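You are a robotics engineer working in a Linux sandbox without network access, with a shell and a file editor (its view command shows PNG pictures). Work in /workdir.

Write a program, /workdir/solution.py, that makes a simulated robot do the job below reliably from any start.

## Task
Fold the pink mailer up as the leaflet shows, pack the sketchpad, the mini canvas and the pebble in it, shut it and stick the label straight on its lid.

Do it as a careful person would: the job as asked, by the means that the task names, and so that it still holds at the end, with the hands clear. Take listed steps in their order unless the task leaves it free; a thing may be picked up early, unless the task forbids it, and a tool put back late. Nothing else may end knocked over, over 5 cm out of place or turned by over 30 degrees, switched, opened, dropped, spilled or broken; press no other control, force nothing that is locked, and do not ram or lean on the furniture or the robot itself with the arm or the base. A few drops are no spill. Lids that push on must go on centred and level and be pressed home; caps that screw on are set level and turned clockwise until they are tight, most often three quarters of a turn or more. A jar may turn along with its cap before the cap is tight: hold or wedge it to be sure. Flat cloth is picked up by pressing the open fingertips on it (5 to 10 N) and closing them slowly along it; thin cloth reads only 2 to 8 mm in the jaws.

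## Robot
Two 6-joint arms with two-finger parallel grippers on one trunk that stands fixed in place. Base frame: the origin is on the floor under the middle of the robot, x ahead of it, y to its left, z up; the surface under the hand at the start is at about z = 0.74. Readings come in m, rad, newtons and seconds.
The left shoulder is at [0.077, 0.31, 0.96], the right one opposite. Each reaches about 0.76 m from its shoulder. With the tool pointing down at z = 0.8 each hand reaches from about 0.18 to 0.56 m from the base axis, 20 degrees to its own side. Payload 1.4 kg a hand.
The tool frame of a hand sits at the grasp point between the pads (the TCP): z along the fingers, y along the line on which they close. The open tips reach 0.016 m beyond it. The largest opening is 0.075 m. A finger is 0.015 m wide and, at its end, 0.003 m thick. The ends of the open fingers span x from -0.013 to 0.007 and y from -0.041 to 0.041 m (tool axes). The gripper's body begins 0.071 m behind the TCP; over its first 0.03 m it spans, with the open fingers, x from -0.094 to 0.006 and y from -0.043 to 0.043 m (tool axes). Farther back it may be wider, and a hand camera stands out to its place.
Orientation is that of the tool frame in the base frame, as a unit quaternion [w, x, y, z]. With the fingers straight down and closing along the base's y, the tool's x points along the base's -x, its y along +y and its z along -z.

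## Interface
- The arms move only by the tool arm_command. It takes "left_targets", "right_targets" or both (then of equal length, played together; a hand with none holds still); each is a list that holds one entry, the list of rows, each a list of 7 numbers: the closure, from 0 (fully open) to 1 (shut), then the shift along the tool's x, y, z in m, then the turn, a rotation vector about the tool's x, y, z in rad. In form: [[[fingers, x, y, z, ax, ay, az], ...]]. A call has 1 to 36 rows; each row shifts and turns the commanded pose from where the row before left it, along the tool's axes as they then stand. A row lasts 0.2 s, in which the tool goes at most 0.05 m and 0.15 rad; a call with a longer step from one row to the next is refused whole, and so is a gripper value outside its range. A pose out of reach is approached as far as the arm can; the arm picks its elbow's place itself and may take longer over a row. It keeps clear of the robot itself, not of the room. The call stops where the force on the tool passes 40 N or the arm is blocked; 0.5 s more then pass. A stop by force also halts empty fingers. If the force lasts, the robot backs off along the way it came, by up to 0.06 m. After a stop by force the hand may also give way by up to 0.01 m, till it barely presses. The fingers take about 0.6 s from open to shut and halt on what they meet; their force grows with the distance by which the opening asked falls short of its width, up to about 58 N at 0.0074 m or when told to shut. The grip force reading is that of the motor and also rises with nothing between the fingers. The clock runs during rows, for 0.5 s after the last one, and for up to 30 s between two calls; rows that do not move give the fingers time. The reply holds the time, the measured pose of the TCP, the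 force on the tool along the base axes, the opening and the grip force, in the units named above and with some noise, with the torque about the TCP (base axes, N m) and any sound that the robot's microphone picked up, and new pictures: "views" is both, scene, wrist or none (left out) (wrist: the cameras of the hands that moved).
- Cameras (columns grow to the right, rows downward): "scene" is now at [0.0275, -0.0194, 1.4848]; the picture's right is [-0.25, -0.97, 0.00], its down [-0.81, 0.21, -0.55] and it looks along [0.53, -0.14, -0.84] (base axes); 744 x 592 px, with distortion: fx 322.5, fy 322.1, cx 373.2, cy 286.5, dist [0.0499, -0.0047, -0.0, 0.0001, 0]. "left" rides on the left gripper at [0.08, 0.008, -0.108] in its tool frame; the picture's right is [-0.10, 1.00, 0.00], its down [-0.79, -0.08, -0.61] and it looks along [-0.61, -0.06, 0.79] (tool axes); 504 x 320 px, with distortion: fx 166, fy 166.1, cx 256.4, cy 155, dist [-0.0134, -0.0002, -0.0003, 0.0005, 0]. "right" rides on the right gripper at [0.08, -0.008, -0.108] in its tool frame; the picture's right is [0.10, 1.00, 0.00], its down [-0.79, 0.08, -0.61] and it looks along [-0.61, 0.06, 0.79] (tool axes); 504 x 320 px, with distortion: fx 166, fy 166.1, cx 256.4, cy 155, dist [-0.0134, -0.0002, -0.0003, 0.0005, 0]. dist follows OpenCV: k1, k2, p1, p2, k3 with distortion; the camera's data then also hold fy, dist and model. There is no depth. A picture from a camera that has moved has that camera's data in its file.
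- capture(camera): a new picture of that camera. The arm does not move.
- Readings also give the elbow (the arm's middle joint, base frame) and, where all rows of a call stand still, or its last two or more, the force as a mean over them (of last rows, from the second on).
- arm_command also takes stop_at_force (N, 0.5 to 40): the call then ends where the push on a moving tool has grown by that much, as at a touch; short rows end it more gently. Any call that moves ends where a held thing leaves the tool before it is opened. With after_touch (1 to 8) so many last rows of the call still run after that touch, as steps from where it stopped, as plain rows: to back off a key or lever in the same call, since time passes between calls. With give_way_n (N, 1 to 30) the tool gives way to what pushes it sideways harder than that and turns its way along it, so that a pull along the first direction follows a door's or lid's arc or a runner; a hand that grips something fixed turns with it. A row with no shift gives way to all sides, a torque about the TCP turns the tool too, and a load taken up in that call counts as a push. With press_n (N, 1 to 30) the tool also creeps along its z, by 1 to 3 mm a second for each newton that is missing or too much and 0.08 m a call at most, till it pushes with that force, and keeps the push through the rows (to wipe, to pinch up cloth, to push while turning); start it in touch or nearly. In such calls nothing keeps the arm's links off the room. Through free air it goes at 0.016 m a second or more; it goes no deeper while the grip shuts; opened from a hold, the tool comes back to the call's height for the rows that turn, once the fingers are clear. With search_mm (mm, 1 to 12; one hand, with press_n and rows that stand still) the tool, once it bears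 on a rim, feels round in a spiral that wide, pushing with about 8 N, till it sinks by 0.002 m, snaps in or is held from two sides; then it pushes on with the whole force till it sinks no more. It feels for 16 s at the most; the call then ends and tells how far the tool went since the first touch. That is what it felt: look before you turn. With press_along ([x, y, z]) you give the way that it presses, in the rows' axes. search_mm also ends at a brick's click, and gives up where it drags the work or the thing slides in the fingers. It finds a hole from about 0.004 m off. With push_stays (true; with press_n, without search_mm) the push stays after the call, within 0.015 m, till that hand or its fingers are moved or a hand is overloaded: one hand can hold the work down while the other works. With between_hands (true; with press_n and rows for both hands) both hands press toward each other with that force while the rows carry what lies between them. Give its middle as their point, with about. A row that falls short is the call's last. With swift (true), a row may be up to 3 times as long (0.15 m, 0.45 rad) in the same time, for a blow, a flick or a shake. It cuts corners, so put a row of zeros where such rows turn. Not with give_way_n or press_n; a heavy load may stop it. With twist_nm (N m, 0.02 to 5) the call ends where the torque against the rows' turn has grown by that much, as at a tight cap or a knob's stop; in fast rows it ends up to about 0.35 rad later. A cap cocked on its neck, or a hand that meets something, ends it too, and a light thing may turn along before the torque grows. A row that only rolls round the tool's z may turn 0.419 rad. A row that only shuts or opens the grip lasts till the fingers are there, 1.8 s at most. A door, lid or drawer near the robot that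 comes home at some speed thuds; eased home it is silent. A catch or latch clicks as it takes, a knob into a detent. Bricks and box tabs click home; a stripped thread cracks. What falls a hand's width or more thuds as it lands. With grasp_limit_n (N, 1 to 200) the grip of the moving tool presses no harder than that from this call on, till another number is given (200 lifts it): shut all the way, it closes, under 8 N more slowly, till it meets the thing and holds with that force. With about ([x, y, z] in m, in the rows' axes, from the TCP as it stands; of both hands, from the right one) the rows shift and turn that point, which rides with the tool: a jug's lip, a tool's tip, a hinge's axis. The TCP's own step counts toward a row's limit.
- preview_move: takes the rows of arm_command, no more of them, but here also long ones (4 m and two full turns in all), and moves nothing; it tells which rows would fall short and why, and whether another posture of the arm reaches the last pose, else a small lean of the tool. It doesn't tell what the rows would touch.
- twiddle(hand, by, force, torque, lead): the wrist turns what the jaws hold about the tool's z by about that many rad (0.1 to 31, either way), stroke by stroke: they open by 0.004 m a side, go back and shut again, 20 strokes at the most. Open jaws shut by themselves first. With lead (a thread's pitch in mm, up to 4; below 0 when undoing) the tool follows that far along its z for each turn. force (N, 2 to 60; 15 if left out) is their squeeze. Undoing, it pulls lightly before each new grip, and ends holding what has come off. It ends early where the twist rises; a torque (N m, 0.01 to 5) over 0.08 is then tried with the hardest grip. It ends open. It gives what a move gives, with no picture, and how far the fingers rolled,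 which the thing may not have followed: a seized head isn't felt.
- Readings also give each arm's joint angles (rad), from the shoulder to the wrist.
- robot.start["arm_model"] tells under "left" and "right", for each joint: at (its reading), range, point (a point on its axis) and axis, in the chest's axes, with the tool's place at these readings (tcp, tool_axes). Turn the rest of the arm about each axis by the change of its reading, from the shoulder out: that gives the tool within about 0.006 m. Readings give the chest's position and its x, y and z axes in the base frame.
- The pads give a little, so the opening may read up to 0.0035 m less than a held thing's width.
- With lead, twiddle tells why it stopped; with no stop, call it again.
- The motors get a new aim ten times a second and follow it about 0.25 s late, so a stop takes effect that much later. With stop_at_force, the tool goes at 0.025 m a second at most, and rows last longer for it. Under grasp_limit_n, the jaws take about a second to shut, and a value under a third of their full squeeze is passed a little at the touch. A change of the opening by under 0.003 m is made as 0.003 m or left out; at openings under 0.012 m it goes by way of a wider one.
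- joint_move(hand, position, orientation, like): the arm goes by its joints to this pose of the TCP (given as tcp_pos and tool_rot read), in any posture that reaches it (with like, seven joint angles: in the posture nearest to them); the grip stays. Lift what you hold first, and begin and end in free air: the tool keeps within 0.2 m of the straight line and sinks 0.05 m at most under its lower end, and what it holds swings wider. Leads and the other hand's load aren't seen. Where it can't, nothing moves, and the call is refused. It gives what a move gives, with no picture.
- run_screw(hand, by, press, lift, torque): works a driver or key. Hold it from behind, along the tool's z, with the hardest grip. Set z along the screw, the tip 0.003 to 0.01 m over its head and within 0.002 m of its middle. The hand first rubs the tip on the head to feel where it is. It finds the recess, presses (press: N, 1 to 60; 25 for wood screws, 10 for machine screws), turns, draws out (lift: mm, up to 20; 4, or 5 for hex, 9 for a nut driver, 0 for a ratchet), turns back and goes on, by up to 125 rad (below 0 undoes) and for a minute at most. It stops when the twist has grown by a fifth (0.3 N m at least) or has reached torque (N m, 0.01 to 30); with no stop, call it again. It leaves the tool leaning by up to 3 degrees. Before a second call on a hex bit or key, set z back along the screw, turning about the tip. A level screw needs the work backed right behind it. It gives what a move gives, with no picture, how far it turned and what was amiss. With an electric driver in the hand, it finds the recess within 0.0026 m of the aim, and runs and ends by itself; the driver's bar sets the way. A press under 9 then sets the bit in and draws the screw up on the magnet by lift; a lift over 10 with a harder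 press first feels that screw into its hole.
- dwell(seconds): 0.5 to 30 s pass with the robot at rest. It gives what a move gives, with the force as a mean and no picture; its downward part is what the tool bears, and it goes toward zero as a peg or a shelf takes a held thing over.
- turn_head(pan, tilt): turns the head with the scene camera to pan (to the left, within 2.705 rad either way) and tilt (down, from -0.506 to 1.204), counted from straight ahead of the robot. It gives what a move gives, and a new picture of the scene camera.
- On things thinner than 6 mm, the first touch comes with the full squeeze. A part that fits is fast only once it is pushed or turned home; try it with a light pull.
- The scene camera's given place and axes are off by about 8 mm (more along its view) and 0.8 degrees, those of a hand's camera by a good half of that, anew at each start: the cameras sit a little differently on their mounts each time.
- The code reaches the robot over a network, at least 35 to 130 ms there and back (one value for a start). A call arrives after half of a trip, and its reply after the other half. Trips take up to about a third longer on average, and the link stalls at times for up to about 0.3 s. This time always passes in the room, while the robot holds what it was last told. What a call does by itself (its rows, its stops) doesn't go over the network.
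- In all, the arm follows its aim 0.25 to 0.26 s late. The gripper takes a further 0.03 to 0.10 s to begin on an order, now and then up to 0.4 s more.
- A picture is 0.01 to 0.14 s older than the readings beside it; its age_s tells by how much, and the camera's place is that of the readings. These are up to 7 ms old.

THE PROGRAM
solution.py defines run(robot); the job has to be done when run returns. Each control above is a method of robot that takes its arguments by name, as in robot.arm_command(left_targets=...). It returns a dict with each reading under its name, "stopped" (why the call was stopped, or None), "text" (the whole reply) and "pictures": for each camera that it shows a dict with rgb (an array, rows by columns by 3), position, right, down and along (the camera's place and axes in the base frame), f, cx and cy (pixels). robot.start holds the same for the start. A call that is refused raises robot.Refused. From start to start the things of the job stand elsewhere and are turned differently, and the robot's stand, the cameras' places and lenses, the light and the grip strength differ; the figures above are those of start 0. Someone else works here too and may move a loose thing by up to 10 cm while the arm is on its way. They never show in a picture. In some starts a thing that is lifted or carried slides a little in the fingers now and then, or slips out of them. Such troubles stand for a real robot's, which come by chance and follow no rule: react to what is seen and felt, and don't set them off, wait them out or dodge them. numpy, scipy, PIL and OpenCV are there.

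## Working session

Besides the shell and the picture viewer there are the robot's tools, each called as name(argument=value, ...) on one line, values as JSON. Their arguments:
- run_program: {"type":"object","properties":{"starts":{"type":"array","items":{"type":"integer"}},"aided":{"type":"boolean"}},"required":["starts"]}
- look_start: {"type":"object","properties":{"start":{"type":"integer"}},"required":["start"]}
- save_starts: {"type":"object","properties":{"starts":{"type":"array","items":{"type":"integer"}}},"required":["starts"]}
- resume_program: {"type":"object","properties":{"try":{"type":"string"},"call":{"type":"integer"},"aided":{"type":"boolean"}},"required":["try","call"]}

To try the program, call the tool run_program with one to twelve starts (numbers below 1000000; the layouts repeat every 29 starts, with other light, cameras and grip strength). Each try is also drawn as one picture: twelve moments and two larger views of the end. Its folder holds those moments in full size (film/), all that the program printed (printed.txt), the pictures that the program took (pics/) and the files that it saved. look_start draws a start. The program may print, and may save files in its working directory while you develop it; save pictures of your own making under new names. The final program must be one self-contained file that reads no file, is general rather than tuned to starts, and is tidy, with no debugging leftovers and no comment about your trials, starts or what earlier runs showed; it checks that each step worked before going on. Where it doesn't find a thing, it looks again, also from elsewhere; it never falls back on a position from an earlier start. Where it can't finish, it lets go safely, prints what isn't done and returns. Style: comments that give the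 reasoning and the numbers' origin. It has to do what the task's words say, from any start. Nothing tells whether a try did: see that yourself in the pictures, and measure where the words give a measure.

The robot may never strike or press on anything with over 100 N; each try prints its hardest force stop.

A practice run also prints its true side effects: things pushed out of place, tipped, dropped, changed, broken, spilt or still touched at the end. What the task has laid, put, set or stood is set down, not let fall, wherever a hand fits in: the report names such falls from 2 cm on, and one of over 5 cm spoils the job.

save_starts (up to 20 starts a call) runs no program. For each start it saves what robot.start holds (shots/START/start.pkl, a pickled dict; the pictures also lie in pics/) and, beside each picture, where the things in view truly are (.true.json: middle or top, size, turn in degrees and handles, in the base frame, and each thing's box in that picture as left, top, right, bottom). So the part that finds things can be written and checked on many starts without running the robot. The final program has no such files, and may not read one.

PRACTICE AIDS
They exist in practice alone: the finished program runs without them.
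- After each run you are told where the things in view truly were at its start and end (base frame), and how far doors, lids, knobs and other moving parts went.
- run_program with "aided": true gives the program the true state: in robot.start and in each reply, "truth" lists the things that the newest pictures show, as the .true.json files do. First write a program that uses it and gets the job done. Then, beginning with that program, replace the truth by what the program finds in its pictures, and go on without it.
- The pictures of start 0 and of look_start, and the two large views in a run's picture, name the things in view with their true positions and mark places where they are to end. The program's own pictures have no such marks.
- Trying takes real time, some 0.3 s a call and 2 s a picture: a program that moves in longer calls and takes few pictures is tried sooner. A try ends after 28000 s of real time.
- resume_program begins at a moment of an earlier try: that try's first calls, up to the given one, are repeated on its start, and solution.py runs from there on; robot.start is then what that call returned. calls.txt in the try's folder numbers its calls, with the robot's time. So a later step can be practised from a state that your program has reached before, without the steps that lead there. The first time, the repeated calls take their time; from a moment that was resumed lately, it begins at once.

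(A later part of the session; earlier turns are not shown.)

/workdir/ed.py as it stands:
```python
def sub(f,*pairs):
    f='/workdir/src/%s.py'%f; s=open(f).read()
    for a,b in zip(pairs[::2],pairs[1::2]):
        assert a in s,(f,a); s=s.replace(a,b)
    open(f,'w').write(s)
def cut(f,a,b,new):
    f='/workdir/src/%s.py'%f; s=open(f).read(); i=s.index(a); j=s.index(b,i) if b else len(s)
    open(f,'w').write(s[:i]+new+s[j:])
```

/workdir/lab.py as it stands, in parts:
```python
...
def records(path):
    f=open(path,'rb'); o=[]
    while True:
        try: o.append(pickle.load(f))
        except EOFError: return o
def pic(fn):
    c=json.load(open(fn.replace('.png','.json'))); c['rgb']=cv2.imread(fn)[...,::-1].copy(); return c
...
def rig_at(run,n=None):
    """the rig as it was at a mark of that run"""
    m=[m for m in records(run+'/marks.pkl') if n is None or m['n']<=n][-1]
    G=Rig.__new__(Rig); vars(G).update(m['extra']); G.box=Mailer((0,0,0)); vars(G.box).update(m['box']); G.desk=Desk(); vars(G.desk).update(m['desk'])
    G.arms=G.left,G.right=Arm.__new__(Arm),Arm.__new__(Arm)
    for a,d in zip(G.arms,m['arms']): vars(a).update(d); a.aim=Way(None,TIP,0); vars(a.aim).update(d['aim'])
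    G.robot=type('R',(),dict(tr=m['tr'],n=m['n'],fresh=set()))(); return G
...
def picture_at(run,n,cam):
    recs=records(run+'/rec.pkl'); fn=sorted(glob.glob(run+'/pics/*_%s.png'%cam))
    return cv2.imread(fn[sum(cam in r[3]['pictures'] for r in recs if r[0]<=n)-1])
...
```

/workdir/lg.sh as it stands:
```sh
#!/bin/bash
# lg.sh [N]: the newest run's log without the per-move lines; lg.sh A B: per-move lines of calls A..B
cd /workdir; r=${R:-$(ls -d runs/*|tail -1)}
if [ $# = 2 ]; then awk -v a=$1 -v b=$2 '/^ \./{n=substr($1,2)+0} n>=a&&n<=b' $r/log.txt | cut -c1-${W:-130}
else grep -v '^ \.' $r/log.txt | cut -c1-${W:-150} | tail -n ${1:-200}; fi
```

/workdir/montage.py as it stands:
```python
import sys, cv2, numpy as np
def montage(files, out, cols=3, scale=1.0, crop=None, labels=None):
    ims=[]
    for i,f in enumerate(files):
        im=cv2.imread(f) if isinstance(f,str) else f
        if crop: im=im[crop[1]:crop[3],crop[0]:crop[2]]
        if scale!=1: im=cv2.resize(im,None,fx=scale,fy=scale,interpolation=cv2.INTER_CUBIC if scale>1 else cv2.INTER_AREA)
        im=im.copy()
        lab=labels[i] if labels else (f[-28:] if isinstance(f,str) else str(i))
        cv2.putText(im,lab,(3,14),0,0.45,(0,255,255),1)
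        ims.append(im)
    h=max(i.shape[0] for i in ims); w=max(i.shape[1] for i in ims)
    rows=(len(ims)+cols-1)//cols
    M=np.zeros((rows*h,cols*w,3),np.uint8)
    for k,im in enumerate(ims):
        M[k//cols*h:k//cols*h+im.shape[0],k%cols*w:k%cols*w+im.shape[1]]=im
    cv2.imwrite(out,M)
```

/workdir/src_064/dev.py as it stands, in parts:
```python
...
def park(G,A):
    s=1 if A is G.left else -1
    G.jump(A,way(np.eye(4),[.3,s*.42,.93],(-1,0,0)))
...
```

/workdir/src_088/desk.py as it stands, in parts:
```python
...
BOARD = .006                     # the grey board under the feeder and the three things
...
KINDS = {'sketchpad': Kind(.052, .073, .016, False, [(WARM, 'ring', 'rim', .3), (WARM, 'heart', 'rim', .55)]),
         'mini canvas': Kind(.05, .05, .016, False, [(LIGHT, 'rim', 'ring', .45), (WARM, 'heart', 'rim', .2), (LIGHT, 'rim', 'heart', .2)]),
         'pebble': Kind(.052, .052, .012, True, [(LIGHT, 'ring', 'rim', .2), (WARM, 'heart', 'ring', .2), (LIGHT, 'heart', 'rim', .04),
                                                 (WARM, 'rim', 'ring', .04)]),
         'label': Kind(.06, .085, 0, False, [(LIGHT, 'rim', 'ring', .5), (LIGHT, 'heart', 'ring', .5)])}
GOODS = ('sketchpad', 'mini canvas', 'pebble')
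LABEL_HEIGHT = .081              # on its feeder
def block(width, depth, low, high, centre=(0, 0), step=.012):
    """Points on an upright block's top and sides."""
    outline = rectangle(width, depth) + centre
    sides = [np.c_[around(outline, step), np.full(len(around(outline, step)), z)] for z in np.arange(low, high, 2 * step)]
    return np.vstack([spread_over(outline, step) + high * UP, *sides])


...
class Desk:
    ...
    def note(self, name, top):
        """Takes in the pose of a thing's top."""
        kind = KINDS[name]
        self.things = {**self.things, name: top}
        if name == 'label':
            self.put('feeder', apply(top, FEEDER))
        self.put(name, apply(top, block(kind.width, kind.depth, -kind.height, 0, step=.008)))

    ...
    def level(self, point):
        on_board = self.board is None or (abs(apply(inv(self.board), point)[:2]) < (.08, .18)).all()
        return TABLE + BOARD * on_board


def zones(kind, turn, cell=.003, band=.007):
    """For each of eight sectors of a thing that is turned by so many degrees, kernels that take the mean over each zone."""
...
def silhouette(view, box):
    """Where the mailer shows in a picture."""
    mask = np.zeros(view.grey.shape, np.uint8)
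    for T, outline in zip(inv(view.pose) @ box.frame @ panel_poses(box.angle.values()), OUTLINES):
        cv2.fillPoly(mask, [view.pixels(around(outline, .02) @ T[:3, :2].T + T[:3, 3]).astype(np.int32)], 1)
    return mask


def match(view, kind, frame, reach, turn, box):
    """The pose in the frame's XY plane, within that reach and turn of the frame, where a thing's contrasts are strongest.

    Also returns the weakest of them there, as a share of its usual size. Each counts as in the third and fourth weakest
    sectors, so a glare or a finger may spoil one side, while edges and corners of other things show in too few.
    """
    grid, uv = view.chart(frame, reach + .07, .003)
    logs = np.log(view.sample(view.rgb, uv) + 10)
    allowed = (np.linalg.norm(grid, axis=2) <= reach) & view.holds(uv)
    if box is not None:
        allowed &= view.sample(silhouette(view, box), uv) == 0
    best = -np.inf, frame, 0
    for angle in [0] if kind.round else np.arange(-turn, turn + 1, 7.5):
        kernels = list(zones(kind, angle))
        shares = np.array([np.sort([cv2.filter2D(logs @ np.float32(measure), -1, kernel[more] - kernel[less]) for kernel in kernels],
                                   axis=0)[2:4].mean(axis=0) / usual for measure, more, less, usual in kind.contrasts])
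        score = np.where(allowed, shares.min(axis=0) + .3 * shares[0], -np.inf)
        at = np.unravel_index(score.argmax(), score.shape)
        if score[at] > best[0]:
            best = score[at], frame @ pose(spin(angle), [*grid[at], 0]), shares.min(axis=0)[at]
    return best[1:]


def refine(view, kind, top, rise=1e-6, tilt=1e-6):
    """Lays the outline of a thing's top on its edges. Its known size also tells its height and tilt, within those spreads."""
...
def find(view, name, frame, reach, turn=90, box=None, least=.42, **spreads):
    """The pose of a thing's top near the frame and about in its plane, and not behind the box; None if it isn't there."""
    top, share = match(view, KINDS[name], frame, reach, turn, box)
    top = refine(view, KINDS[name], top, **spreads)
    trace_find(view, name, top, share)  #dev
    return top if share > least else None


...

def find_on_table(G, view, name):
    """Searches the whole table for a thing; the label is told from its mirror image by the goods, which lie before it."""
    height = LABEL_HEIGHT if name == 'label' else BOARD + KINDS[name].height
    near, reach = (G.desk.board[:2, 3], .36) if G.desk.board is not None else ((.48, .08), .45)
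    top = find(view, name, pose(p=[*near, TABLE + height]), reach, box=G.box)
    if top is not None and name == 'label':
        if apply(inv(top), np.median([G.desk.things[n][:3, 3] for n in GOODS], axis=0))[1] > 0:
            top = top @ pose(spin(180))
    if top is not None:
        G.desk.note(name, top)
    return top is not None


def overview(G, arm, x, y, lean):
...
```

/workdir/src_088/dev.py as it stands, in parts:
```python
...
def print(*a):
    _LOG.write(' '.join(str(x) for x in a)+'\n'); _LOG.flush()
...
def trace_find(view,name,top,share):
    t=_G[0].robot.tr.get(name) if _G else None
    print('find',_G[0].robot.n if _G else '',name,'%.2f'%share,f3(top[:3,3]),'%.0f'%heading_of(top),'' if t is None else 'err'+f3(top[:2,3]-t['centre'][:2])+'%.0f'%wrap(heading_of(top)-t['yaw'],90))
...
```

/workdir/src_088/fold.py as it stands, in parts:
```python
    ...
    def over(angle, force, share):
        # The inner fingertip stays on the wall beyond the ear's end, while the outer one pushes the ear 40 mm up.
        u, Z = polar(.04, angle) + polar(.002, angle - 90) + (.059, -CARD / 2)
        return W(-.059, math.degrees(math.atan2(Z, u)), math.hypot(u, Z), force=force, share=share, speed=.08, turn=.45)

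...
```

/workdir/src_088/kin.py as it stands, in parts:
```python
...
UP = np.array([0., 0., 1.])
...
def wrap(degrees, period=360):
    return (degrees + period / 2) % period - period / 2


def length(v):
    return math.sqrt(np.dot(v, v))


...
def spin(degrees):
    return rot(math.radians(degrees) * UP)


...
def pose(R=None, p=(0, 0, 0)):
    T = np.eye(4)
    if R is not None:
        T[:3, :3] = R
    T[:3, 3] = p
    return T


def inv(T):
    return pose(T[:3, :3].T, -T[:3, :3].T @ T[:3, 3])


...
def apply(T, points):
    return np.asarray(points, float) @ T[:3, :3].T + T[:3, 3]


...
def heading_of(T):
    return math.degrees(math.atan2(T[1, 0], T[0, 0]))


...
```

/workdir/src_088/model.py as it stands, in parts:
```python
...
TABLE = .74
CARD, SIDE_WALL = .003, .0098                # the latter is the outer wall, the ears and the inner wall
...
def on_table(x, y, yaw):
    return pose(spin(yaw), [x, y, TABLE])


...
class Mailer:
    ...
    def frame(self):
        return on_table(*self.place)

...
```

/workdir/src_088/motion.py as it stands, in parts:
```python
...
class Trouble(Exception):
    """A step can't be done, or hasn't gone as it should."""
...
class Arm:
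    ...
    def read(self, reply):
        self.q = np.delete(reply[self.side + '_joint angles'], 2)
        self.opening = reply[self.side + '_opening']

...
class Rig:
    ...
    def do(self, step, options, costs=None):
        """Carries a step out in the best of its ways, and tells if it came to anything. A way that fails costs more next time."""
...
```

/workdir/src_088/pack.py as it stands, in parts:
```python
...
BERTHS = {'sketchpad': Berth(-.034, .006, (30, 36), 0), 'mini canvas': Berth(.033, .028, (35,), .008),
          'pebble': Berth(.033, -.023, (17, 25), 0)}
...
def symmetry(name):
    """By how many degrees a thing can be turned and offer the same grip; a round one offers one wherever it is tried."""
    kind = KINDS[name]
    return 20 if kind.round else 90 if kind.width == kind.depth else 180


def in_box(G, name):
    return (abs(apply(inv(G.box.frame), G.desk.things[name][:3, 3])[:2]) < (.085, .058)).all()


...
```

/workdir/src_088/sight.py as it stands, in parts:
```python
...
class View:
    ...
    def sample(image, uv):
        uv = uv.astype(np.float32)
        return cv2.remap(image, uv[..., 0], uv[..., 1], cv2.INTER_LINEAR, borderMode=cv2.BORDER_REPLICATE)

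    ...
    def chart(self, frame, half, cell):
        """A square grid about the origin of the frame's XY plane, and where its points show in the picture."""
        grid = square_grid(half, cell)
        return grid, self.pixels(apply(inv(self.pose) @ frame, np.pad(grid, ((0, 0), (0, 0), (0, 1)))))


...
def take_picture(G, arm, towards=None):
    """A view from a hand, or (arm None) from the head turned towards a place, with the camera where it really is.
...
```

```bash
cd /workdir && sed -n '1,/^def match/p' src/desk.py | sed -n '/^Kind\|^class Kind\|^KINDS\|^GOODS/,/^class Desk/p' | head -60; sed -n '/^def zones/,/^def match/p' src/desk.py; ls runs/088_start60/pics | tail -8; python3 - <<'EOF'
from lab import *
import glob
fs=sorted(glob.glob('/workdir/runs/088_start60/pics/*'))
fs=[f for f in fs if f.endswith('png')]
ims=[]
for f in fs[-8:]:
    c=pic(f); print(f, c['rgb'].shape)
EOF
```

```text
Kind = collections.namedtuple('Kind', 'width depth height round contrasts')
KINDS = {'sketchpad': Kind(.052, .073, .016, False, [(WARM, 'ring', 'rim', .3), (WARM, 'heart', 'rim', .55)]),
         'mini canvas': Kind(.05, .05, .016, False, [(LIGHT, 'rim', 'ring', .45), (WARM, 'heart', 'rim', .2), (LIGHT, 'rim', 'heart', .2)]),
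         'pebble': Kind(.052, .052, .012, True, [(LIGHT, 'ring', 'rim', .2), (WARM, 'heart', 'ring', .2), (LIGHT, 'heart', 'rim', .04),
                                                 (WARM, 'rim', 'ring', .04)]),
         'label': Kind(.06, .085, 0, False, [(LIGHT, 'rim', 'ring', .5), (LIGHT, 'heart', 'ring', .5)])}
GOODS = ('sketchpad', 'mini canvas', 'pebble')
LABEL_HEIGHT = .081              # on its feeder


def block(width, depth, low, high, centre=(0, 0), step=.012):
    """Points on an upright block's top and sides."""
    outline = rectangle(width, depth) + centre
    sides = [np.c_[around(outline, step), np.full(len(around(outline, step)), z)] for z in np.arange(low, high, 2 * step)]
    return np.vstack([spread_over(outline, step) + high * UP, *sides])


# In the label's frame, whose Y points into the feeder: the feeder's body and the lip over which the label stands out.
FEEDER = np.vstack([block(.12, .11, -.075, -.002, (0, .045)), block(.1, .009, -.004, -.002, (0, -.014))])


class Desk:
def zones(kind, turn, cell=.003, band=.007):
    """For each of eight sectors of a thing that is turned by so many degrees, kernels that take the mean over each zone."""
    grid = square_grid(math.hypot(kind.width, kind.depth) / 2 + 2 * band, cell) @ spin(turn)[:2, :2]
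    radius, (x, y) = np.linalg.norm(grid, axis=2), np.moveaxis(grid, 2, 0)
    depth = kind.width / 2 - radius if kind.round else np.minimum(kind.width / 2 - abs(x), kind.depth / 2 - abs(y))
    masks = {'rim': band / 2 - abs(depth - band / 2), 'ring': band / 2 - abs(depth + band / 2), 'heart': .017 - radius}
    for middle in range(0, 360, 45):
        sector = np.clip(2 - abs(wrap(np.degrees(np.arctan2(y, x)) - middle)) / 15, 0, 1)
        weights = {zone: np.float32(np.clip(mask / cell + .5, 0, 1) * sector) for zone, mask in masks.items()}
        yield {zone: weight / weight.sum() for zone, weight in weights.items()}


def silhouette(view, box):
    """Where the mailer shows in a picture."""
    mask = np.zeros(view.grey.shape, np.uint8)
    for T, outline in zip(inv(view.pose) @ box.frame @ panel_poses(box.angle.values()), OUTLINES):
        cv2.fillPoly(mask, [view.pixels(around(outline, .02) @ T[:3, :2].T + T[:3, 3]).astype(np.int32)], 1)
    return mask


def match(view, kind, frame, reach, turn, box):
470_scene.json
470_scene.png
471_scene.json
471_scene.png
473_left.json
473_left.png
474_left.json
474_left.png
/workdir/runs/088_start60/pics/463_right.png (320, 504, 3)
/workdir/runs/088_start60/pics/464_right.png (320, 504, 3)
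/workdir/runs/088_start60/pics/467_left.png (320, 504, 3)
/workdir/runs/088_start60/pics/469_scene.png (592, 744, 3)
/workdir/runs/088_start60/pics/470_scene.png (592, 744, 3)
/workdir/runs/088_start60/pics/471_scene.png (592, 744, 3)
/workdir/runs/088_start60/pics/473_left.png (320, 504, 3)
/workdir/runs/088_start60/pics/474_left.png (320, 504, 3)
```

```bash
cd /workdir && ls runs/088_start60/pics | grep png | sed -n '/^34/,/^37/p' | tr '\n' ' '; python3 - <<'EOF'
from lab import *
a=cv2.imread('/workdir/runs/088_start60/pics/469_scene.png'); b=cv2.imread('/workdir/runs/088_start60/pics/471_scene.png'); c=cv2.imread('/workdir/runs/088_start60/pics/474_left.png'); d=cv2.imread('/workdir/runs/088_start60/pics/473_left.png')
o=np.zeros((640,1248,3),np.uint8); o[:592,:744]=a; o[:320,744:]=c; o[320:,744:]=d
cv2.imwrite('/workdir/m1.png',o)
EOF
R=runs/088_start60 W=150 ./lg.sh 338 362
```

```text
345_right.png 347_right.png 350_right.png 354_left.png 361_left.png 367_left.png 373_left.png  .338 l [31 19 38] e [-1 -3 -2] [-0 0 0] F [-0 0 1] g49.6/14 stops so far: 2
 .339 l [31 18 6] e [-2 -2 -0] [-0 0 0] F [-0 -1 5] g49.6/14 stops so far: 2
 .340 l [32 18 6] e [-1 -2 0] [-0 0 0] F [1 1 3] g58.4/0 stops so far: 2
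 .341 l [32 20 119] e [-1 -0 -1] [0 -0 0] F [0 -1 -0] g58.6/0 stops so far: 2
packed mini canvas [32 31 11] 0 tilt 0
== packing the pebble | call 342 t 709 real 1172 [383 -108 -135]
> pack L pebble 140 17 
 .343 l [-119 -155 69] e [-0 -2 -2] [-0 0 -0] F [-0 1 0] g74.6/0 stops so far: 2
find 344 pebble 1.30 [361 89 758] -0 err[1 5]17
 .345 l [-126 -156 31] e [-0 -2 -2] [-0 -0 -0] F [-1 -1 1] g74.6/0 stops so far: 2
 .346 l [-124 -156 7] e [1 -4 -3] [-1 0 0] F [-1 -0 3] g74.6/0 stops so far: 2
 .347 l [-124 -157 6] e [1 -5 -4] [-1 -0 0] F [0 -1 3] g51.2/11 stops so far: 2
 .348 l [-126 -154 118] e [-1 1 -3] [-0 -0 -0] F [-0 -0 -1] g51.2/11 stops so far: 2
 .349 l [-78 -99 133] e [0 0 0] [0 0 0] F [0 0 -0] g34.0/0 heard: thud stops so far: 2 stopped in row 8 (left hand): the held thing left the tool; the
packing the pebble: stopped in row 8 (left hand): the held thing left the tool; the commanded pose is now the measured one
== looking round | call 349 t 722 real 1186 [383 -108 -135]
 .350 l [-85 -104 181] e [-0 1 -0] [0 -0 0] F [-0 1 -0] g53.6/0 stops so far: 2
 .351 l [-318 -529 229] e [1 -1 -1] [-0 -0 0] F [-0 -0 -1] g53.6/0 stops so far: 2
look353 s  292/8 dm[-0 -3 0] d[-1 0 1] h[0 0 -0]0.0 
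> overview R 0.334 -0.23 -20 
 .354 r [123 46 189] e [1 -1 -1] [-0 -0 0] F [-0 1 -1] g75.0/0 stops so far: 2
look356 r  176/6 dm[0 -2 -0] d[0 1 -1] h[-1 -1 0]0.3 
look357 r  174/7 dm[1 -2 -0] d[0 -0 -0] h[-0 -0 0]0.0 
== packing the pebble | call 357 t 736 real 1204 [385 -109 -134]
> pack L pebble 160 17 
 .358 r [381 157 232] e [0 0 2] [0 -0 -0] F [-0 1 -0] g75.0/0 stops so far: 2
 .359 l [-124 -159 68] e [1 -4 -3] [-1 -0 -0] F [0 1 0] g74.6/0 stops so far: 2
find 360 pebble 0.16 [357 6 758] -0 err[2 17]39
 .361 l [-319 -529 231] e [-0 1 1] [-0 0 -0] F [-1 1 -1] g74.6/0 stops so far: 2
find 362 pebble 0.29 [353 -14 758] -0 err[-2 -3]39
find 363 pebble 0.23 [352 -13 758] 0 err[-3 -2]39
find 364 pebble 0.20 [352 -13 758] -0 err[-3 -2]39
> overview L 0.355 -0.0788 20 
```

View /workdir/m1.png

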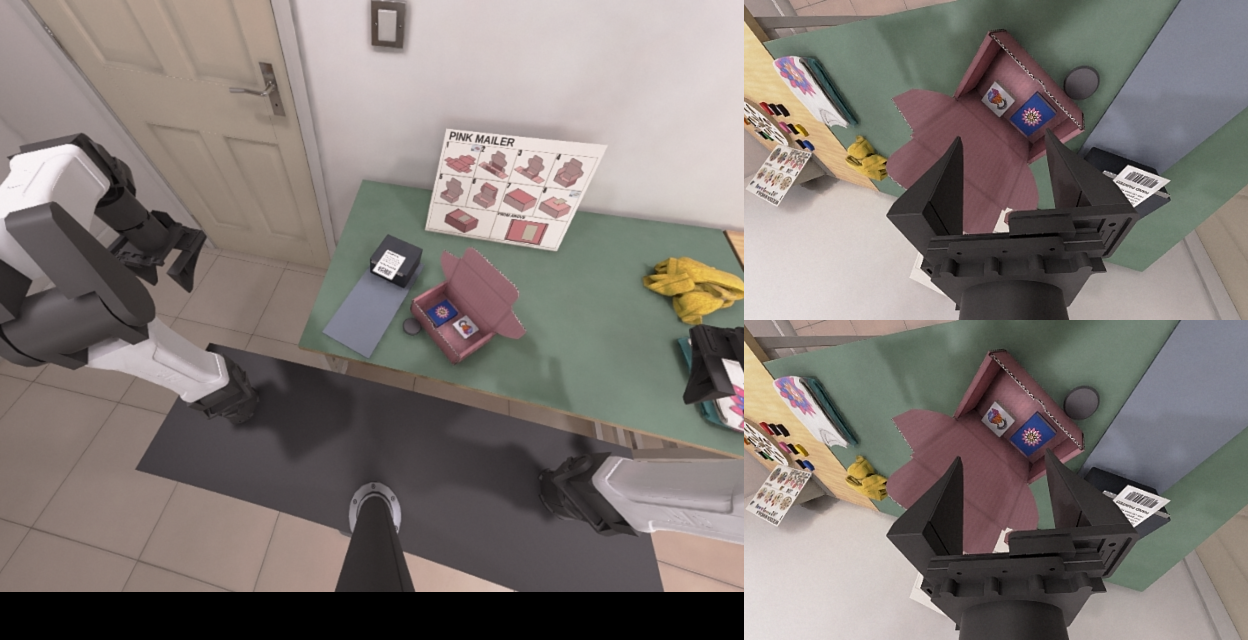

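```bash
cd /workdir && sed -n '/^def pick/,$p' src/pack.py; grep -n 'find(' src/*.py | grep -v '^src/dev'; grep -n '^WARM\|^LIGHT\|LIGHT, WARM\|WARM, LIGHT' src/*.py; grep -l 'held thing left' runs/*/log.txt | while read f; do echo $f $(grep -c '^packing.*held thing left' $f) $(grep '^packing.*held thing left' $f | cut -c1-25); done
```

```text
def pick(G, arm, name, turn, pitch, off):
    """Picks a thing up, unless it turns out to have been moved. Returns whether it did."""
    def W(*height_and_jaws, **pace):
        return at_goods(G.desk.things[name] @ pose(spin(turn)), name, pitch, off, *height_and_jaws, **pace)

    G.jump(arm, W(.06, OPEN, wait=1))
    if not relocate(G, arm, name):
        return False
    G.desk.heed(but=(name, 'board'))
    card = G.box.points()
    G.need(hand_gap(W(0).tcp, OPEN, card[card[:, 2] > TABLE + .008]), .003, .02, 'the mailer')
    G.move(arm, W(.022, OPEN, speed=.08, wait=1))
    # The things are no thicker than the hand's error in height, so the fingertips feel for what they lie on.
    G.move(arm, G.trimmed(arm, W(0, OPEN, speed=.04)), G.trimmed(arm, W(-.003, OPEN, push=downward(2))))
    G.clasp(arm, 0, SQUEEZE)
    if holds_goods(G, arm):
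        arm.load, arm.put_back = .045, lambda: set_down(G, arm, W, jump=True)
        G.move(arm, W(.03, speed=.1), W(.11))
    if not holds_goods(G, arm):
        raise Trouble(f'the {name} is not in the jaws')
    return True


def holds_goods(G, arm):
    return G.rehearsing or .04 < arm.opening < .069 or FAKE


def set_down(G, arm, W, jump=False):
    """Lowers what the hand holds till it is borne, and lets go. W makes the waypoints, from their height and the jaws' gap."""
    if jump:
        G.jump(arm, W(.075, wait=1))
    G.move(arm, G.trimmed(arm, W(.03, speed=.07, wait=1)))
    if not G.rehearsing and arm.lag[2] > .012:
        raise Trouble('the thing has caught on the way down')
    G.move(arm, G.trimmed(arm, W(0, speed=.04)), W(-.003, push=downward(2), wait=1))
    if not holds_goods(G, arm):
        raise Trouble('the thing has slipped from the jaws')
    gap = min(OPEN, (.052 if G.rehearsing or FAKE else arm.opening) + .009)
    G.clasp(arm, gap)
    arm.load = 0
    G.move(arm, W(.03, gap, speed=.08), W(.11, gap))


def stow(G, arm, name, pitch):
    X, Y, _, off = BERTHS[name]

    def W(*height_and_jaws, **pace):
        return at_goods(G.box.frame @ pose(p=[X, Y, CARD + KINDS[name].height]), name, pitch, off, *height_and_jaws, **pace)

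    G.jump(arm, W(.095, wait=1))
    sight(G, arm, .002, {'lid': 4})
    G.move(arm, W(.075, wait=1))
    set_down(G, arm, W)
    G.desk.forget(name)
    trace_packed(G, arm, name)  #dev


def pack(G, arm, name, turn, pitch):
    return pick(G, arm, name, turn, pitch, BERTHS[name].off) and stow(G, arm, name, pitch)


def pack_as_it_lies(G, name):
    G.do(pack, [(G.left, name, turn, pitch) for pitch in BERTHS[name].pitches for turn in range(0, 360, symmetry(name))])


def fetch(G, name):
    """Takes a thing that offers no grip fit for its berth in any way that it can, and lays it down where it does."""
    height, others = KINDS[name].height, [cloud for key, cloud in G.desk.clouds.items() if key not in (name, 'board')]
    tree = cKDTree(np.vstack([*others, G.box.points()])[:, :2])
    spots = sorted(itertools.product(np.arange(.34, .58, .03), np.arange(0, .45, .03)), key=lambda spot: math.dist(spot, (.44, .22)))

    def lay_down(G, pitch, x, y, heading):
        top = on_table(x, y, heading) @ pose(p=(G.desk.level((x, y, 0)) - TABLE + height) * UP)
        rim = apply(top, [(*polar(.05, a), 0) for a in range(0, 360, 45)])
        G.need(min(map(G.desk.margin, rim)), 0, .02, "the table's edge")
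        G.need(tree.query((x, y))[0] * (len(set(map(G.desk.level, rim))) == 1), .055, .075, 'other things')
        set_down(G, G.left, functools.partial(at_goods, top, name, pitch, 0), jump=True)
        G.desk.note(name, top)
        if G.rehearsing:
            pack_as_it_lies(G, name)

    def bring(G, turn, pitch):
        places = [(pitch, *spot, heading) for spot in spots for heading in (-90, -120, -60)]
        return pick(G, G.left, name, turn, pitch, 0) and G.do(lay_down, places)

    # Jaws that close askew by up to 25 degrees still pass the thing. A hand that leans far reaches far.
    grips = list(itertools.product(range(0, 360, symmetry(name)), (0, -12, 12, -25, 25), (20, 0, 33, 39, 44, -20, -32)))
    G.do(bring, [(turn + skew, pitch) for turn, skew, pitch in grips], [abs(skew) / 20 + abs(pitch) / 100 for _, skew, pitch in grips])


def room_to_pack(G):
    for name in GOODS:
        G.do(stow, [(G.left, name, pitch) for pitch in BERTHS[name].pitches[:1]])


def pack_goods(G, name):
    if not G.ease_of(room_to_pack, floor=.3):
        make_room(G, (.385, -.11, -125), room_to_pack)
    if G.ease_of(pack_as_it_lies, name, floor=.15):
        pack_as_it_lies(G, name)
    elif in_box(G, name):
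        print(f'the {name} has fallen into the mailer, where the fingers have no room to take it again')
        G.desk.forget(name)
    else:
        fetch(G, name)
src/desk.py:128:def find(view, name, frame, reach, turn=90, box=None, least=.42, **spreads):
src/desk.py:132:    trace_find(view, name, top, share)  #dev
src/desk.py:213:    top = find(view, name, pose(p=[*near, TABLE + height]), reach, box=G.box)
src/label.py:35:    top = find(take_picture(G, None, before[:2, 3])[0], 'label', levelled(before), .15, 45, G.box)
src/label.py:47:        top = find(take_picture(G, arm)[0], 'label', G.desk.things['label'], .035, 15, rise=.006)
src/label.py:80:        seen = find(picture[0], 'label', expected, .03, 22, rise=.006, tilt=.12)
src/label.py:122:        seen = find(take_picture(G, arm)[0], 'label', G.box.frame @ pose(p=LABEL_ON_LID), .05)
src/pack.py:36:    top = find(view, name, before, .12, box=None if in_box(G, name) else G.box, least=.25)
src/pack.py:56:    top = find(take_picture(G, G.left)[0], name, G.box.frame @ pose(p=(CARD + KINDS[name].height) * UP), .07)
src/desk.py:6:LIGHT, WARM = (0, 1, 0), (1, -.5, -.5)       # measures: weights for the logs of red, green and blue, whose differences don't depend on the light
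runs/029_start7/log.txt 0
runs/038_start7/log.txt 0
runs/074_start16/log.txt 1 packing the pebble: stopp
runs/079_start15/log.txt 0
runs/079_start4/log.txt 2 packing the sketchpad: st packing the sketchpad: st
runs/080_start12/log.txt 1 packing the pebble: stopp
runs/080_start4/log.txt 1 packing the sketchpad: st
runs/080_start6/log.txt 1 packing the mini canvas:
runs/082_start35/log.txt 1 packing the sketchpad: st
runs/086_start40/log.txt 1 packing the pebble: stopp
runs/087_start30/log.txt 1 packing the mini canvas:
runs/087_start63/log.txt 1 packing the mini canvas:
runs/088_start60/log.txt 1 packing the pebble: stopp
runs/088_start69/log.txt 1 packing the sketchpad: st
```

```bash
cd /workdir && sed -n '/^class Desk/,/^def zones/p' src/desk.py; sed -n '/^def overview/,$p' src/desk.py; sed -n '1,/^def relocate/p' src/pack.py
```

```text
class Desk:
    """The table's outline, and what stands on it besides the mailer, as clouds of points to keep clear of."""

    def __init__(self):
        self.outline, self.board, self.things, self.clouds, self.points = None, None, {}, {}, np.zeros((0, 3))

    def heed(self, but=()):
        self.points = np.vstack([np.zeros((0, 3))] + [cloud for name, cloud in self.clouds.items() if name not in but])

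    def put(self, name, cloud):
        self.clouds = {**self.clouds, name: np.reshape(cloud, (-1, 3))}
        self.heed()

    def note(self, name, top):
        """Takes in the pose of a thing's top."""
        kind = KINDS[name]
        self.things = {**self.things, name: top}
        if name == 'label':
            self.put('feeder', apply(top, FEEDER))
        self.put(name, apply(top, block(kind.width, kind.depth, -kind.height, 0, step=.008)))

    def forget(self, name):
        self.things = {key: top for key, top in self.things.items() if key != name}
        self.put(name, [])

    def margin(self, point):
        """How far a point lies within the table's outline."""
        return cv2.pointPolygonTest(self.outline, (float(point[0]), float(point[1])), True)

    def level(self, point):
        on_board = self.board is None or (abs(apply(inv(self.board), point)[:2]) < (.08, .18)).all()
        return TABLE + BOARD * on_board


def zones(kind, turn, cell=.003, band=.007):
def overview(G, arm, x, y, lean):
    G.jump(arm, way(pose(p=[x, y, TABLE]), [0, 0, .19], (-1, 0, 0), (0, lean), wait=1))
    sight(G, arm, .001)


def find_mailer(G, turn):
    """Finds the mailer with the head camera, the arms aside; if it doesn't show, the head looks elsewhere."""
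    for arm in G.arms:
        G.park(arm)
    if FAKE: return fake_survey(G)  #dev
    for towards in (G.box.place, (.45, -.35), (.45, .05), (.3, -.15)):
        picture = take_picture(G, None, towards)
        if sight(G, None, .001, G.box.loose, locate(G, picture[0], turn)[:6], picture):
            return
    raise Trouble('the mailer is not to be seen')


def survey(G):
    """Finds the mailer, shows it to both hands, which ties their cameras to the head's, and charts the table."""
    find_mailer(G, 180)
    x, y, _ = G.box.place
    for arm in G.arms:
        G.do(overview, [(arm, x - dx, y - arm.s * dy, lean * -arm.s) for dy in (.05, .15, .25, .35) for dx in (0, .06)
                        for lean in (0, 25)])
    G.park(G.right)
    if FAKE: return  #dev
    for towards in ((.5, -.05), (.45, .2), (.35, 0)):
        view, *_ = take_picture(G, None, towards)
        if all(find_on_table(G, view, name) for name in KINDS):
            G.desk.board = G.desk.things['label'] @ pose(p=[0, -.069, 0])
            return chart_table(G, view)
    raise Trouble('the label and the three things are not all to be seen')


# ----------------------------------------------------------------------------------------------------------- packing

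# Where each thing goes. Two columns leave room for the fingers beside the things, and for the wings and the tuck flap
# along the walls. The farther back a thing lies, the more the hand has to pitch away from the upright lid, and the
# farther before its middle (off) it is gripped.
Berth = collections.namedtuple('Berth', 'X Y pitches off')
BERTHS = {'sketchpad': Berth(-.034, .006, (30, 36), 0), 'mini canvas': Berth(.033, .028, (35,), .008),
          'pebble': Berth(.033, -.023, (17, 25), 0)}
SQUEEZE = 15                     # holds the heaviest of them, and marks none


def at_goods(top, name, pitch, off, up, gap=0, **pace):
    """The waypoint for a grip across a thing's width, with the fingertips just clear of what it lies on."""
    return way(top, [0, -off, .0035 + .005 * sin(abs(pitch)) - KINDS[name].height + up], FRONT, (0, -pitch), gap=gap, **pace)


def symmetry(name):
    """By how many degrees a thing can be turned and offer the same grip; a round one offers one wherever it is tried."""
    kind = KINDS[name]
    return 20 if kind.round else 90 if kind.width == kind.depth else 180


def in_box(G, name):
    return (abs(apply(inv(G.box.frame), G.desk.things[name][:3, 3])[:2]) < (.085, .058)).all()


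def relocate(G, arm, name):
```

```bash
cd /workdir && cat > e.py <<'EOF'
from ed import *
sub('desk','''        self.outline, self.board, self.things, self.clouds, self.points = None, None, {}, {}, np.zeros((0, 3))
''','''        self.outline, self.board, self.things, self.clouds, self.points = None, None, {}, {}, np.zeros((0, 3))
        self.face_down = {}
''',
'''def match(view, kind, frame, reach, turn, box):''','''def match(view, kind, frame, reach, turn, box, known=()):''',
'''    sectors, so a glare or a finger may spoil one side, while edges and corners of other things show in too few.
''','''    sectors, so a glare or a finger may spoil one side, while edges and corners of other things show in too few.
    Places that the box or some known points cover in the picture are left out.
''',
'''    best = -np.inf, frame, 0
''','''    if len(known):
        eye, known = apply(inv(frame), view.pose[:3, 3]), apply(inv(frame), known)
        covered = eye + (known - eye) * eye[2] / np.maximum(.01, eye[2] - known[:, 2:])
        allowed &= cKDTree(covered[:, :2]).query(grid)[0] > .012
    best = -np.inf, frame, 0
''')
cut('desk','def find_on_table','def overview','''def find_on_table(G, view, name):
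    """Searches the whole table for a thing; the label is told from its mirror image by the goods, which lie before it."""
    height = LABEL_HEIGHT if name == 'label' else BOARD + KINDS[name].height
    top = find(view, name, pose(p=[.48, .08, TABLE + height]), .45, box=G.box)
    if top is not None and name == 'label':
        if apply(inv(top), np.median([G.desk.things[n][:3, 3] for n in GOODS], axis=0))[1] > 0:
            top = top @ pose(spin(180))
    if top is not None:
        G.desk.note(name, top)
    return top is not None


''')
cut('pack','def relocate','def pick','''def find_goods(G, view, name, frame, reach, inside, least=.42):
    """The pose of a thing's top near the frame, on the table or inside the mailer; None if it isn't there.

    The back of one that has fallen on its face is plain, and shows only as a patch of its size that is lighter, darker,
    warmer or colder than its ground. So would other things, which are therefore left out.
    """
    kinds, known = [KINDS[name]], ()
    if G.desk.face_down.get(name):
        kinds = [KINDS[name]._replace(contrasts=[(sign * np.array(measure), zone, 'ring', .25) for zone in ('rim', 'heart')])
                 for measure in (LIGHT, WARM) for sign in (1, -1)]
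        known = np.vstack([cloud for key, cloud in G.desk.clouds.items() if key not in (name, 'board')] + [
            apply(G.box.frame, block(.04, .04, .016, .016, BERTHS[key][:2])) for key in GOODS if key not in G.desk.things])
    top, share, kind = max(((*match(view, kind, frame, reach, 90, None if inside else G.box, known), kind) for kind in kinds),
                           key=lambda result: result[1])
    top = refine(view, kind, top)
    top[2, 3] = (TABLE + CARD if inside else G.desk.level(top[:3, 3])) + kind.height
    trace_find(view, name, top, share)  #dev
    return refine(view, kind, top) if share > least else None


def relocate(G, arm, name):
    """Looks for a thing from the hand above it. Returns whether it still lies where it lay: someone may have moved it."""
    if G.rehearsing:
        return True
    if FAKE: return True  #dev
    before = G.desk.things[name]
    # A glare may take two thirds of the contrasts, but from so near nothing else shows a fifth of them.
    top = find_goods(G, take_picture(G, arm)[0], name, before, .12, in_box(G, name), least=.25)
    if top is None:
        search(G, name)
        return False
    turn = wrap(heading_of(top) - heading_of(before), symmetry(name))
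    G.desk.note(name, on_table(*top[:2, 3], heading_of(before) + turn) @ pose(p=(top[2, 3] - TABLE) * UP))
    return length(top[:3, 3] - before[:3, 3]) < .025 and abs(turn) < 12


def search(G, name):
    """Looks for a lost thing on the table from the head, and in the box from a hand: first for its face, then for its back."""
    def take_views():
        for towards in (G.desk.board[:2, 3], (.4, 0), G.box.place):
            yield take_picture(G, None, towards)[0], pose(p=[*G.desk.board[:2, 3], TABLE + BOARD]), .4, False
        x, y, _ = G.box.place
        G.do(overview, [(G.left, x - dx, y + dy, lean) for dy in (.03, .08) for dx in (.03, .06) for lean in (0, 20)])
        yield take_picture(G, G.left)[0], G.box.frame, .07, True

    for arm in G.arms:
        G.park(arm)
    for G.desk.face_down[name], views in zip((False, True), itertools.tee(take_views())):
        for view, ground, reach, inside in views:
            top = find_goods(G, view, name, ground @ pose(p=KINDS[name].height * UP), reach, inside)
            if top is not None:
                return G.desk.note(name, top)
    raise Trouble(f'the {name} is not to be seen')


''')
EOF
python3 e.py; grep -n 'find_on_table' src/*.py; sed -n '/^def trace_find/,/^def /p' src/dev.py; sed -n '/^def take_picture/,/^def /p' src/sight.py; sed -n 60,90p lab.py
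```

```text
src/desk.py:215:def find_on_table(G, view, name):
src/desk.py:255:        if all(find_on_table(G, view, name) for name in KINDS):
def trace_find(view,name,top,share):
    t=_G[0].robot.tr.get(name) if _G else None
    print('find',_G[0].robot.n if _G else '',name,'%.2f'%share,f3(top[:3,3]),'%.0f'%heading_of(top),'' if t is None else 'err'+f3(top[:2,3]-t['centre'][:2])+'%.0f'%wrap(heading_of(top)-t['yaw'],90))
def trace_chart(G,rgb,grid):
def take_picture(G, arm, towards=None):
    """A view from a hand, or (arm None) from the head turned towards a place, with the camera where it really is.

    Also returns the pose of what carries the camera, and the camera's mount on that.
    """
    if arm is None:
        x, y = towards[:2]
        tilt = min(1.15, math.atan2(1.48 - TABLE, math.hypot(x, y)))
        view = View(G.call('turn_head', pan=math.atan2(y, x), tilt=tilt)['pictures']['scene'])
        carrier, mount = view.pose @ G.head_error, np.eye(4)
    else:
        view = View(G.call('capture', camera=arm.side)['pictures'][arm.side])
        read = view.pose @ inv(arm.mount)
        if arm.opening > .03 and len(arm.mount_errors) < 7 and not arm.load:
            error = mount_error(view, read, arm.opening)
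            arm.mount_errors += [] if error is None else [error]
        carrier = read @ inv(linkage(arm.s, arm.q).tool) @ arm.tcp
        mount = pose(p=np.median(arm.mount_errors or [np.zeros(3)], axis=0)) @ arm.mount
    view.pose = carrier @ mount
    return view, carrier, mount


def fit_mailer(box, view, carrier, mount, root, loose, guesses):
                if a.side+'_opening' in r: a.read(r)
    G.robot.fresh={TRUE[t['name'][12:]] for t in d.get('truth') or [] if t['name'][12:] in TRUE}; G.robot.n=n
    cam=kw.get('camera','scene'); fn=sorted(glob.glob(run+'/pics/*_%s.png'%cam))
    count=sum(cam in r[3]['pictures'] for r in recs if r[0]<=n); p=dict(d['pictures'][cam],rgb=cv2.imread(fn[count-1])[...,::-1].copy())
    G.call=lambda c,**k:{'pictures':{cam:p}}
    if true: G.box.place=true_place(G); G.box.bend(true_angles(G))
    G.box.bend(bend); t=time.time(); sight(G,None if cam=='scene' else G.arms[cam=='right'],slide,loose,guesses); print('   %.1f s'%(time.time()-t)); return G
def blame(G,work,place,clear=False):
    """rehearses without giving up and lists the waypoints' worst eases by source line"""
    import traceback
    if clear: G.desk.clouds={}; G.desk.put('x',[(2,2,2)])
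    for a in G.arms: a.let_go=a.hold=None
    out={}; need=Rig.need; weigh=Rig.weigh; cur=[None]
    def n(S,room,least,plenty,why):
        e=(room-least)/(plenty-least); fr=[f for f in traceback.extract_stack() if f.name not in('n','w','move','weigh','jump','travel','need','do','ease_of','choose')][-1]
        k=(fr.name,fr.lineno,why)
        if e<.5 and e<out.get(k,(9,))[0]: out[k]=(e,cur[0])
    def w(S,arm,x): cur[0]=arm.side[0]+f3(apply(inv(S.box.frame),x.tip[:3,3])); weigh(S,arm,x)
    Rig.need,Rig.weigh=n,w
    def at(G):
        for a in G.arms: G.park(a)
        G.box.place=np.array(place,float); weigh_place(G,G.box.frame); work(G)
    try: G.ease_of(at)
    finally: Rig.need,Rig.weigh=need,weigh
    print(place,'; '.join('%s %s %.2f %s'%(k[0],k[2],*v) for k,v in out.items()))
def picture_at(run,n,cam):
    recs=records(run+'/rec.pkl'); fn=sorted(glob.glob(run+'/pics/*_%s.png'%cam))
    return cv2.imread(fn[sum(cam in r[3]['pictures'] for r in recs if r[0]<=n)-1])
def blame(G,work,place,clear=False,below=.5,slack=.35):
    """rehearses the options that would be chosen and lists the worst ease per step and reason (with the balls' indices for the arms)"""
    import traceback
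```

```bash
cd /workdir && cat > e.py <<'EOF'
from ed import *
sub('pack','''    for G.desk.face_down[name], views in zip((False, True), itertools.tee(take_views())):
''','''    for face_down, views in zip((False, True), itertools.tee(take_views())):
        G.desk.face_down[name] = face_down
''')
EOF
python3 e.py; cat > t33.py <<'EOF'
from lab import *
run='/workdir/runs/088_start60'
recs=records(run+'/rec.pkl')
def view_at(G,n):
    k,name,kw,d=[r for r in recs if r[0]==n][0]
    for m,_,_,r in recs:
        if m<=n:
            for t in r.get('truth') or []: G.robot.tr[t['name']]=t
            for a in G.arms:
                if a.side+'_opening' in r: a.read(r)
    cam=kw.get('camera','scene'); p=dict(d['pictures'][cam],rgb=picture_at(run,n,cam)[...,::-1].copy())
    G.call=lambda c,**k:{'pictures':{cam:p}}
    return take_picture(G,None if cam=='scene' else G.arms[cam=='right'],(.4,0))[0]
G=rig_at(run,360); G.desk.face_down={k:True for k in GOODS}
import lab
for n in (360,362,363,364,367):
    v=view_at(G,n); t=time.time()
    for name in GOODS:
        if n in (362,363,364): find_goods(G,v,name,pose(p=[*G.desk.board[:2,3],TABLE+BOARD+KINDS[name].height]),.4,False)
        elif n==360: find_goods(G,v,name,G.desk.things['pebble'],.12,False)
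        else: find_goods(G,v,name,G.box.frame@pose(p=KINDS[name].height*UP),.07,True)
    print(n,'%.1f s'%(time.time()-t))
EOF
python3 t33.py 2>&1 | tail -30; cat /tmp/lab/log.txt 2>/dev/null | tail -15
```

```text
find  sketchpad 0.66 [399 32 762] -95 
find  mini canvas 0.64 [448 22 762] -67 
find  pebble 0.76 [453 15 758] -0 
360 6.8 s
find  sketchpad 0.63 [158 400 756] 0 
find  mini canvas 0.76 [759 -78 756] -25 
find  pebble 0.54 [752 -105 752] -0 
362 31.9 s
find  sketchpad 0.66 [345 -24 756] -19 
find  mini canvas 0.80 [758 -78 756] -21 
find  pebble 0.54 [723 -78 752] 0 
363 31.2 s
find  sketchpad 0.73 [725 -35 756] -0 
find  mini canvas 0.74 [758 -78 756] -20 
find  pebble 0.58 [725 -166 752] 0 
364 31.4 s
find  sketchpad 1.09 [357 -126 759] 136 
find  mini canvas 0.65 [419 -126 759] -171 
find  pebble 0.65 [428 -130 755] -134 
367 4.3 s
```

```bash
cd /workdir && cat > e.py <<'EOF'
from ed import *
cut('pack','def find_goods','    top[2, 3] = (TABLE + CARD if inside','''def find_goods(G, view, name, frame, reach, inside, least=.42):
    """The pose of a thing's top near the frame, on the table or inside the mailer; None if it isn't there.

    A thing that has fallen on its face shows the colour of its rim all over. That is less telling, so all that is known
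    to be something else is then left out.
    """
    kind, known = KINDS[name], ()
    if G.desk.face_down.get(name):
        kind = kind._replace(contrasts=[(measure, *[zone.replace('rim', part) for zone in zones], usual) for part in ('rim', 'heart')
                                        for measure, *zones, usual in kind.contrasts if 'heart' not in zones])
        known = np.vstack([cloud for key, cloud in G.desk.clouds.items() if key not in (name, 'board')] + [
            apply(G.box.frame, block(.04, .04, .01, .016, BERTHS[key][:2])) for key in GOODS if key not in G.desk.things])
    top, share = match(view, kind, frame, reach, 90, None if inside else G.box, known)
    top = refine(view, kind, top)
''')
EOF
python3 e.py; python3 t33.py 2>&1 | tail -30
```

```text
find  sketchpad 0.11 [449 20 762] 42 
find  mini canvas 0.35 [448 22 762] -67 
find  pebble 0.33 [414 26 758] -0 
360 1.7 s
find  sketchpad 0.20 [259 -99 756] -81 
find  mini canvas 0.32 [723 -71 756] -98 
find  pebble 0.67 [752 -105 752] -0 
362 7.8 s
find  sketchpad 0.19 [259 -98 756] -81 
find  mini canvas 0.37 [723 -178 756] -95 
find  pebble 0.66 [764 -82 752] -0 
363 8.5 s
find  sketchpad 0.19 [261 -98 756] -81 
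find  mini canvas 0.35 [725 -179 756] -84 
find  pebble 0.68 [762 -81 752] 0 
364 8.2 s
find  sketchpad 0.19 [413 -133 759] -62 
find  mini canvas 0.33 [348 -101 759] -136 
find  pebble 0.27 [437 -138 755] -134 
367 1.2 s
```

```bash
cd /workdir && cat > e.py <<'EOF'
from ed import *
sub('pack','''        for towards in (G.desk.board[:2, 3], (.4, 0), G.box.place):
            yield take_picture(G, None, towards)[0], pose(p=[*G.desk.board[:2, 3], TABLE + BOARD]), .4, False
        x, y, _ = G.box.place
''','''        # It has been moved by 10 cm at most, or has fallen on its way to the box.
        (x, y, _), start = G.box.place, G.desk.things[name][:2, 3]
        middle, reach = (start + (x, y)) / 2, math.dist(start, (x, y)) / 2 + .14
        for towards in (start, (.4, 0), (x, y)):
            yield take_picture(G, None, towards)[0], pose(p=[*middle, TABLE + BOARD]), reach, False
''')
EOF
python3 e.py; sed -i 's/pose(p=\[\*G.desk.board\[:2,3\],TABLE+BOARD+KINDS\[name\].height\]),.4,False/pose(p=[.37,-.01,TABLE+BOARD+KINDS[name].height]),.25,False/' t33.py; cat >> t33.py <<'EOF'
for n in (362,363,367):
    v=view_at(G,n); f=pose(p=[.353,-.013,TABLE+.012])
    grid,uv=v.chart(f,.07,.003); logs=np.log(v.sample(v.rgb,uv)+10)
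    K=list(zones(KINDS['pebble'],0)); c=logs.shape[0]//2
    for m in (LIGHT,WARM): print(n,m,np.array([cv2.filter2D(logs@np.float32(m),-1,k['rim']-k['ring'])[c,c] for k in K]))
EOF
python3 t33.py 2>&1 | grep -v 'sketch\|canvas'
```

```text
find  pebble 0.33 [414 26 758] -0 
360 1.6 s
find  pebble 0.49 [368 -28 752] -0 
362 3.1 s
find  pebble 0.47 [368 -25 752] -0 
363 3.2 s
find  pebble 0.47 [363 -31 752] 0 
364 2.9 s
find  pebble 0.27 [437 -138 755] -134 
367 0.9 s
362 (0, 1, 0) [-0.1  -0.17 -0.22 -0.21 -0.24 -0.07 -0.02 -0.08]
362 (1, -0.5, -0.5) [-0.03  0.06  0.06  0.05  0.06  0.06 -0.02 -0.14]
363 (0, 1, 0) [-0.13 -0.19 -0.2  -0.2  -0.21 -0.06 -0.04 -0.14]
363 (1, -0.5, -0.5) [-0.03  0.06  0.06  0.05  0.05  0.06 -0.02 -0.13]
367 (0, 1, 0) [-0.26 -0.22 -0.21 -0.14 -0.17 -0.06 -0.17 -0.34]
367 (1, -0.5, -0.5) [-0.01  0.07  0.08  0.09  0.09  0.08  0.01 -0.15]
```

```bash
cd /workdir && cat > e.py <<'EOF'
from ed import *
sub('desk','''        allowed &= view.sample(silhouette(view, box), uv) == 0
''','''        hidden = view.sample(silhouette(view, box), uv) > 0
        allowed &= ~hidden
        # The box is painted over, so that a thing which has fallen against it has ground on all sides.
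        logs[cv2.dilate(np.uint8(hidden), np.ones((3, 3))) > 0] = np.median(logs[allowed], axis=0) if allowed.any() else 0
''')
EOF
python3 e.py; python3 t33.py 2>&1 | head -20
```

```text
find  sketchpad 0.07 [291 8 756] 64 
find  mini canvas 0.29 [444 65 762] -16 
find  pebble 0.55 [357 6 752] -0 
360 1.7 s
find  sketchpad 0.06 [250 -178 756] -23 
find  mini canvas 0.17 [442 47 762] -12 
find  pebble 0.69 [353 -14 752] -0 
362 3.2 s
find  sketchpad 0.07 [251 -165 756] 60 
find  mini canvas 0.18 [442 47 762] -16 
find  pebble 0.59 [352 -13 752] -0 
363 3.2 s
find  sketchpad 0.07 [259 -160 756] 46 
find  mini canvas 0.16 [440 47 762] -12 
find  pebble 0.66 [352 -13 752] -0 
364 3.1 s
find  sketchpad 0.19 [413 -133 759] -62 
find  mini canvas 0.33 [348 -101 759] -136 
find  pebble 0.27 [437 -138 755] -134 
367 1.2 s
```

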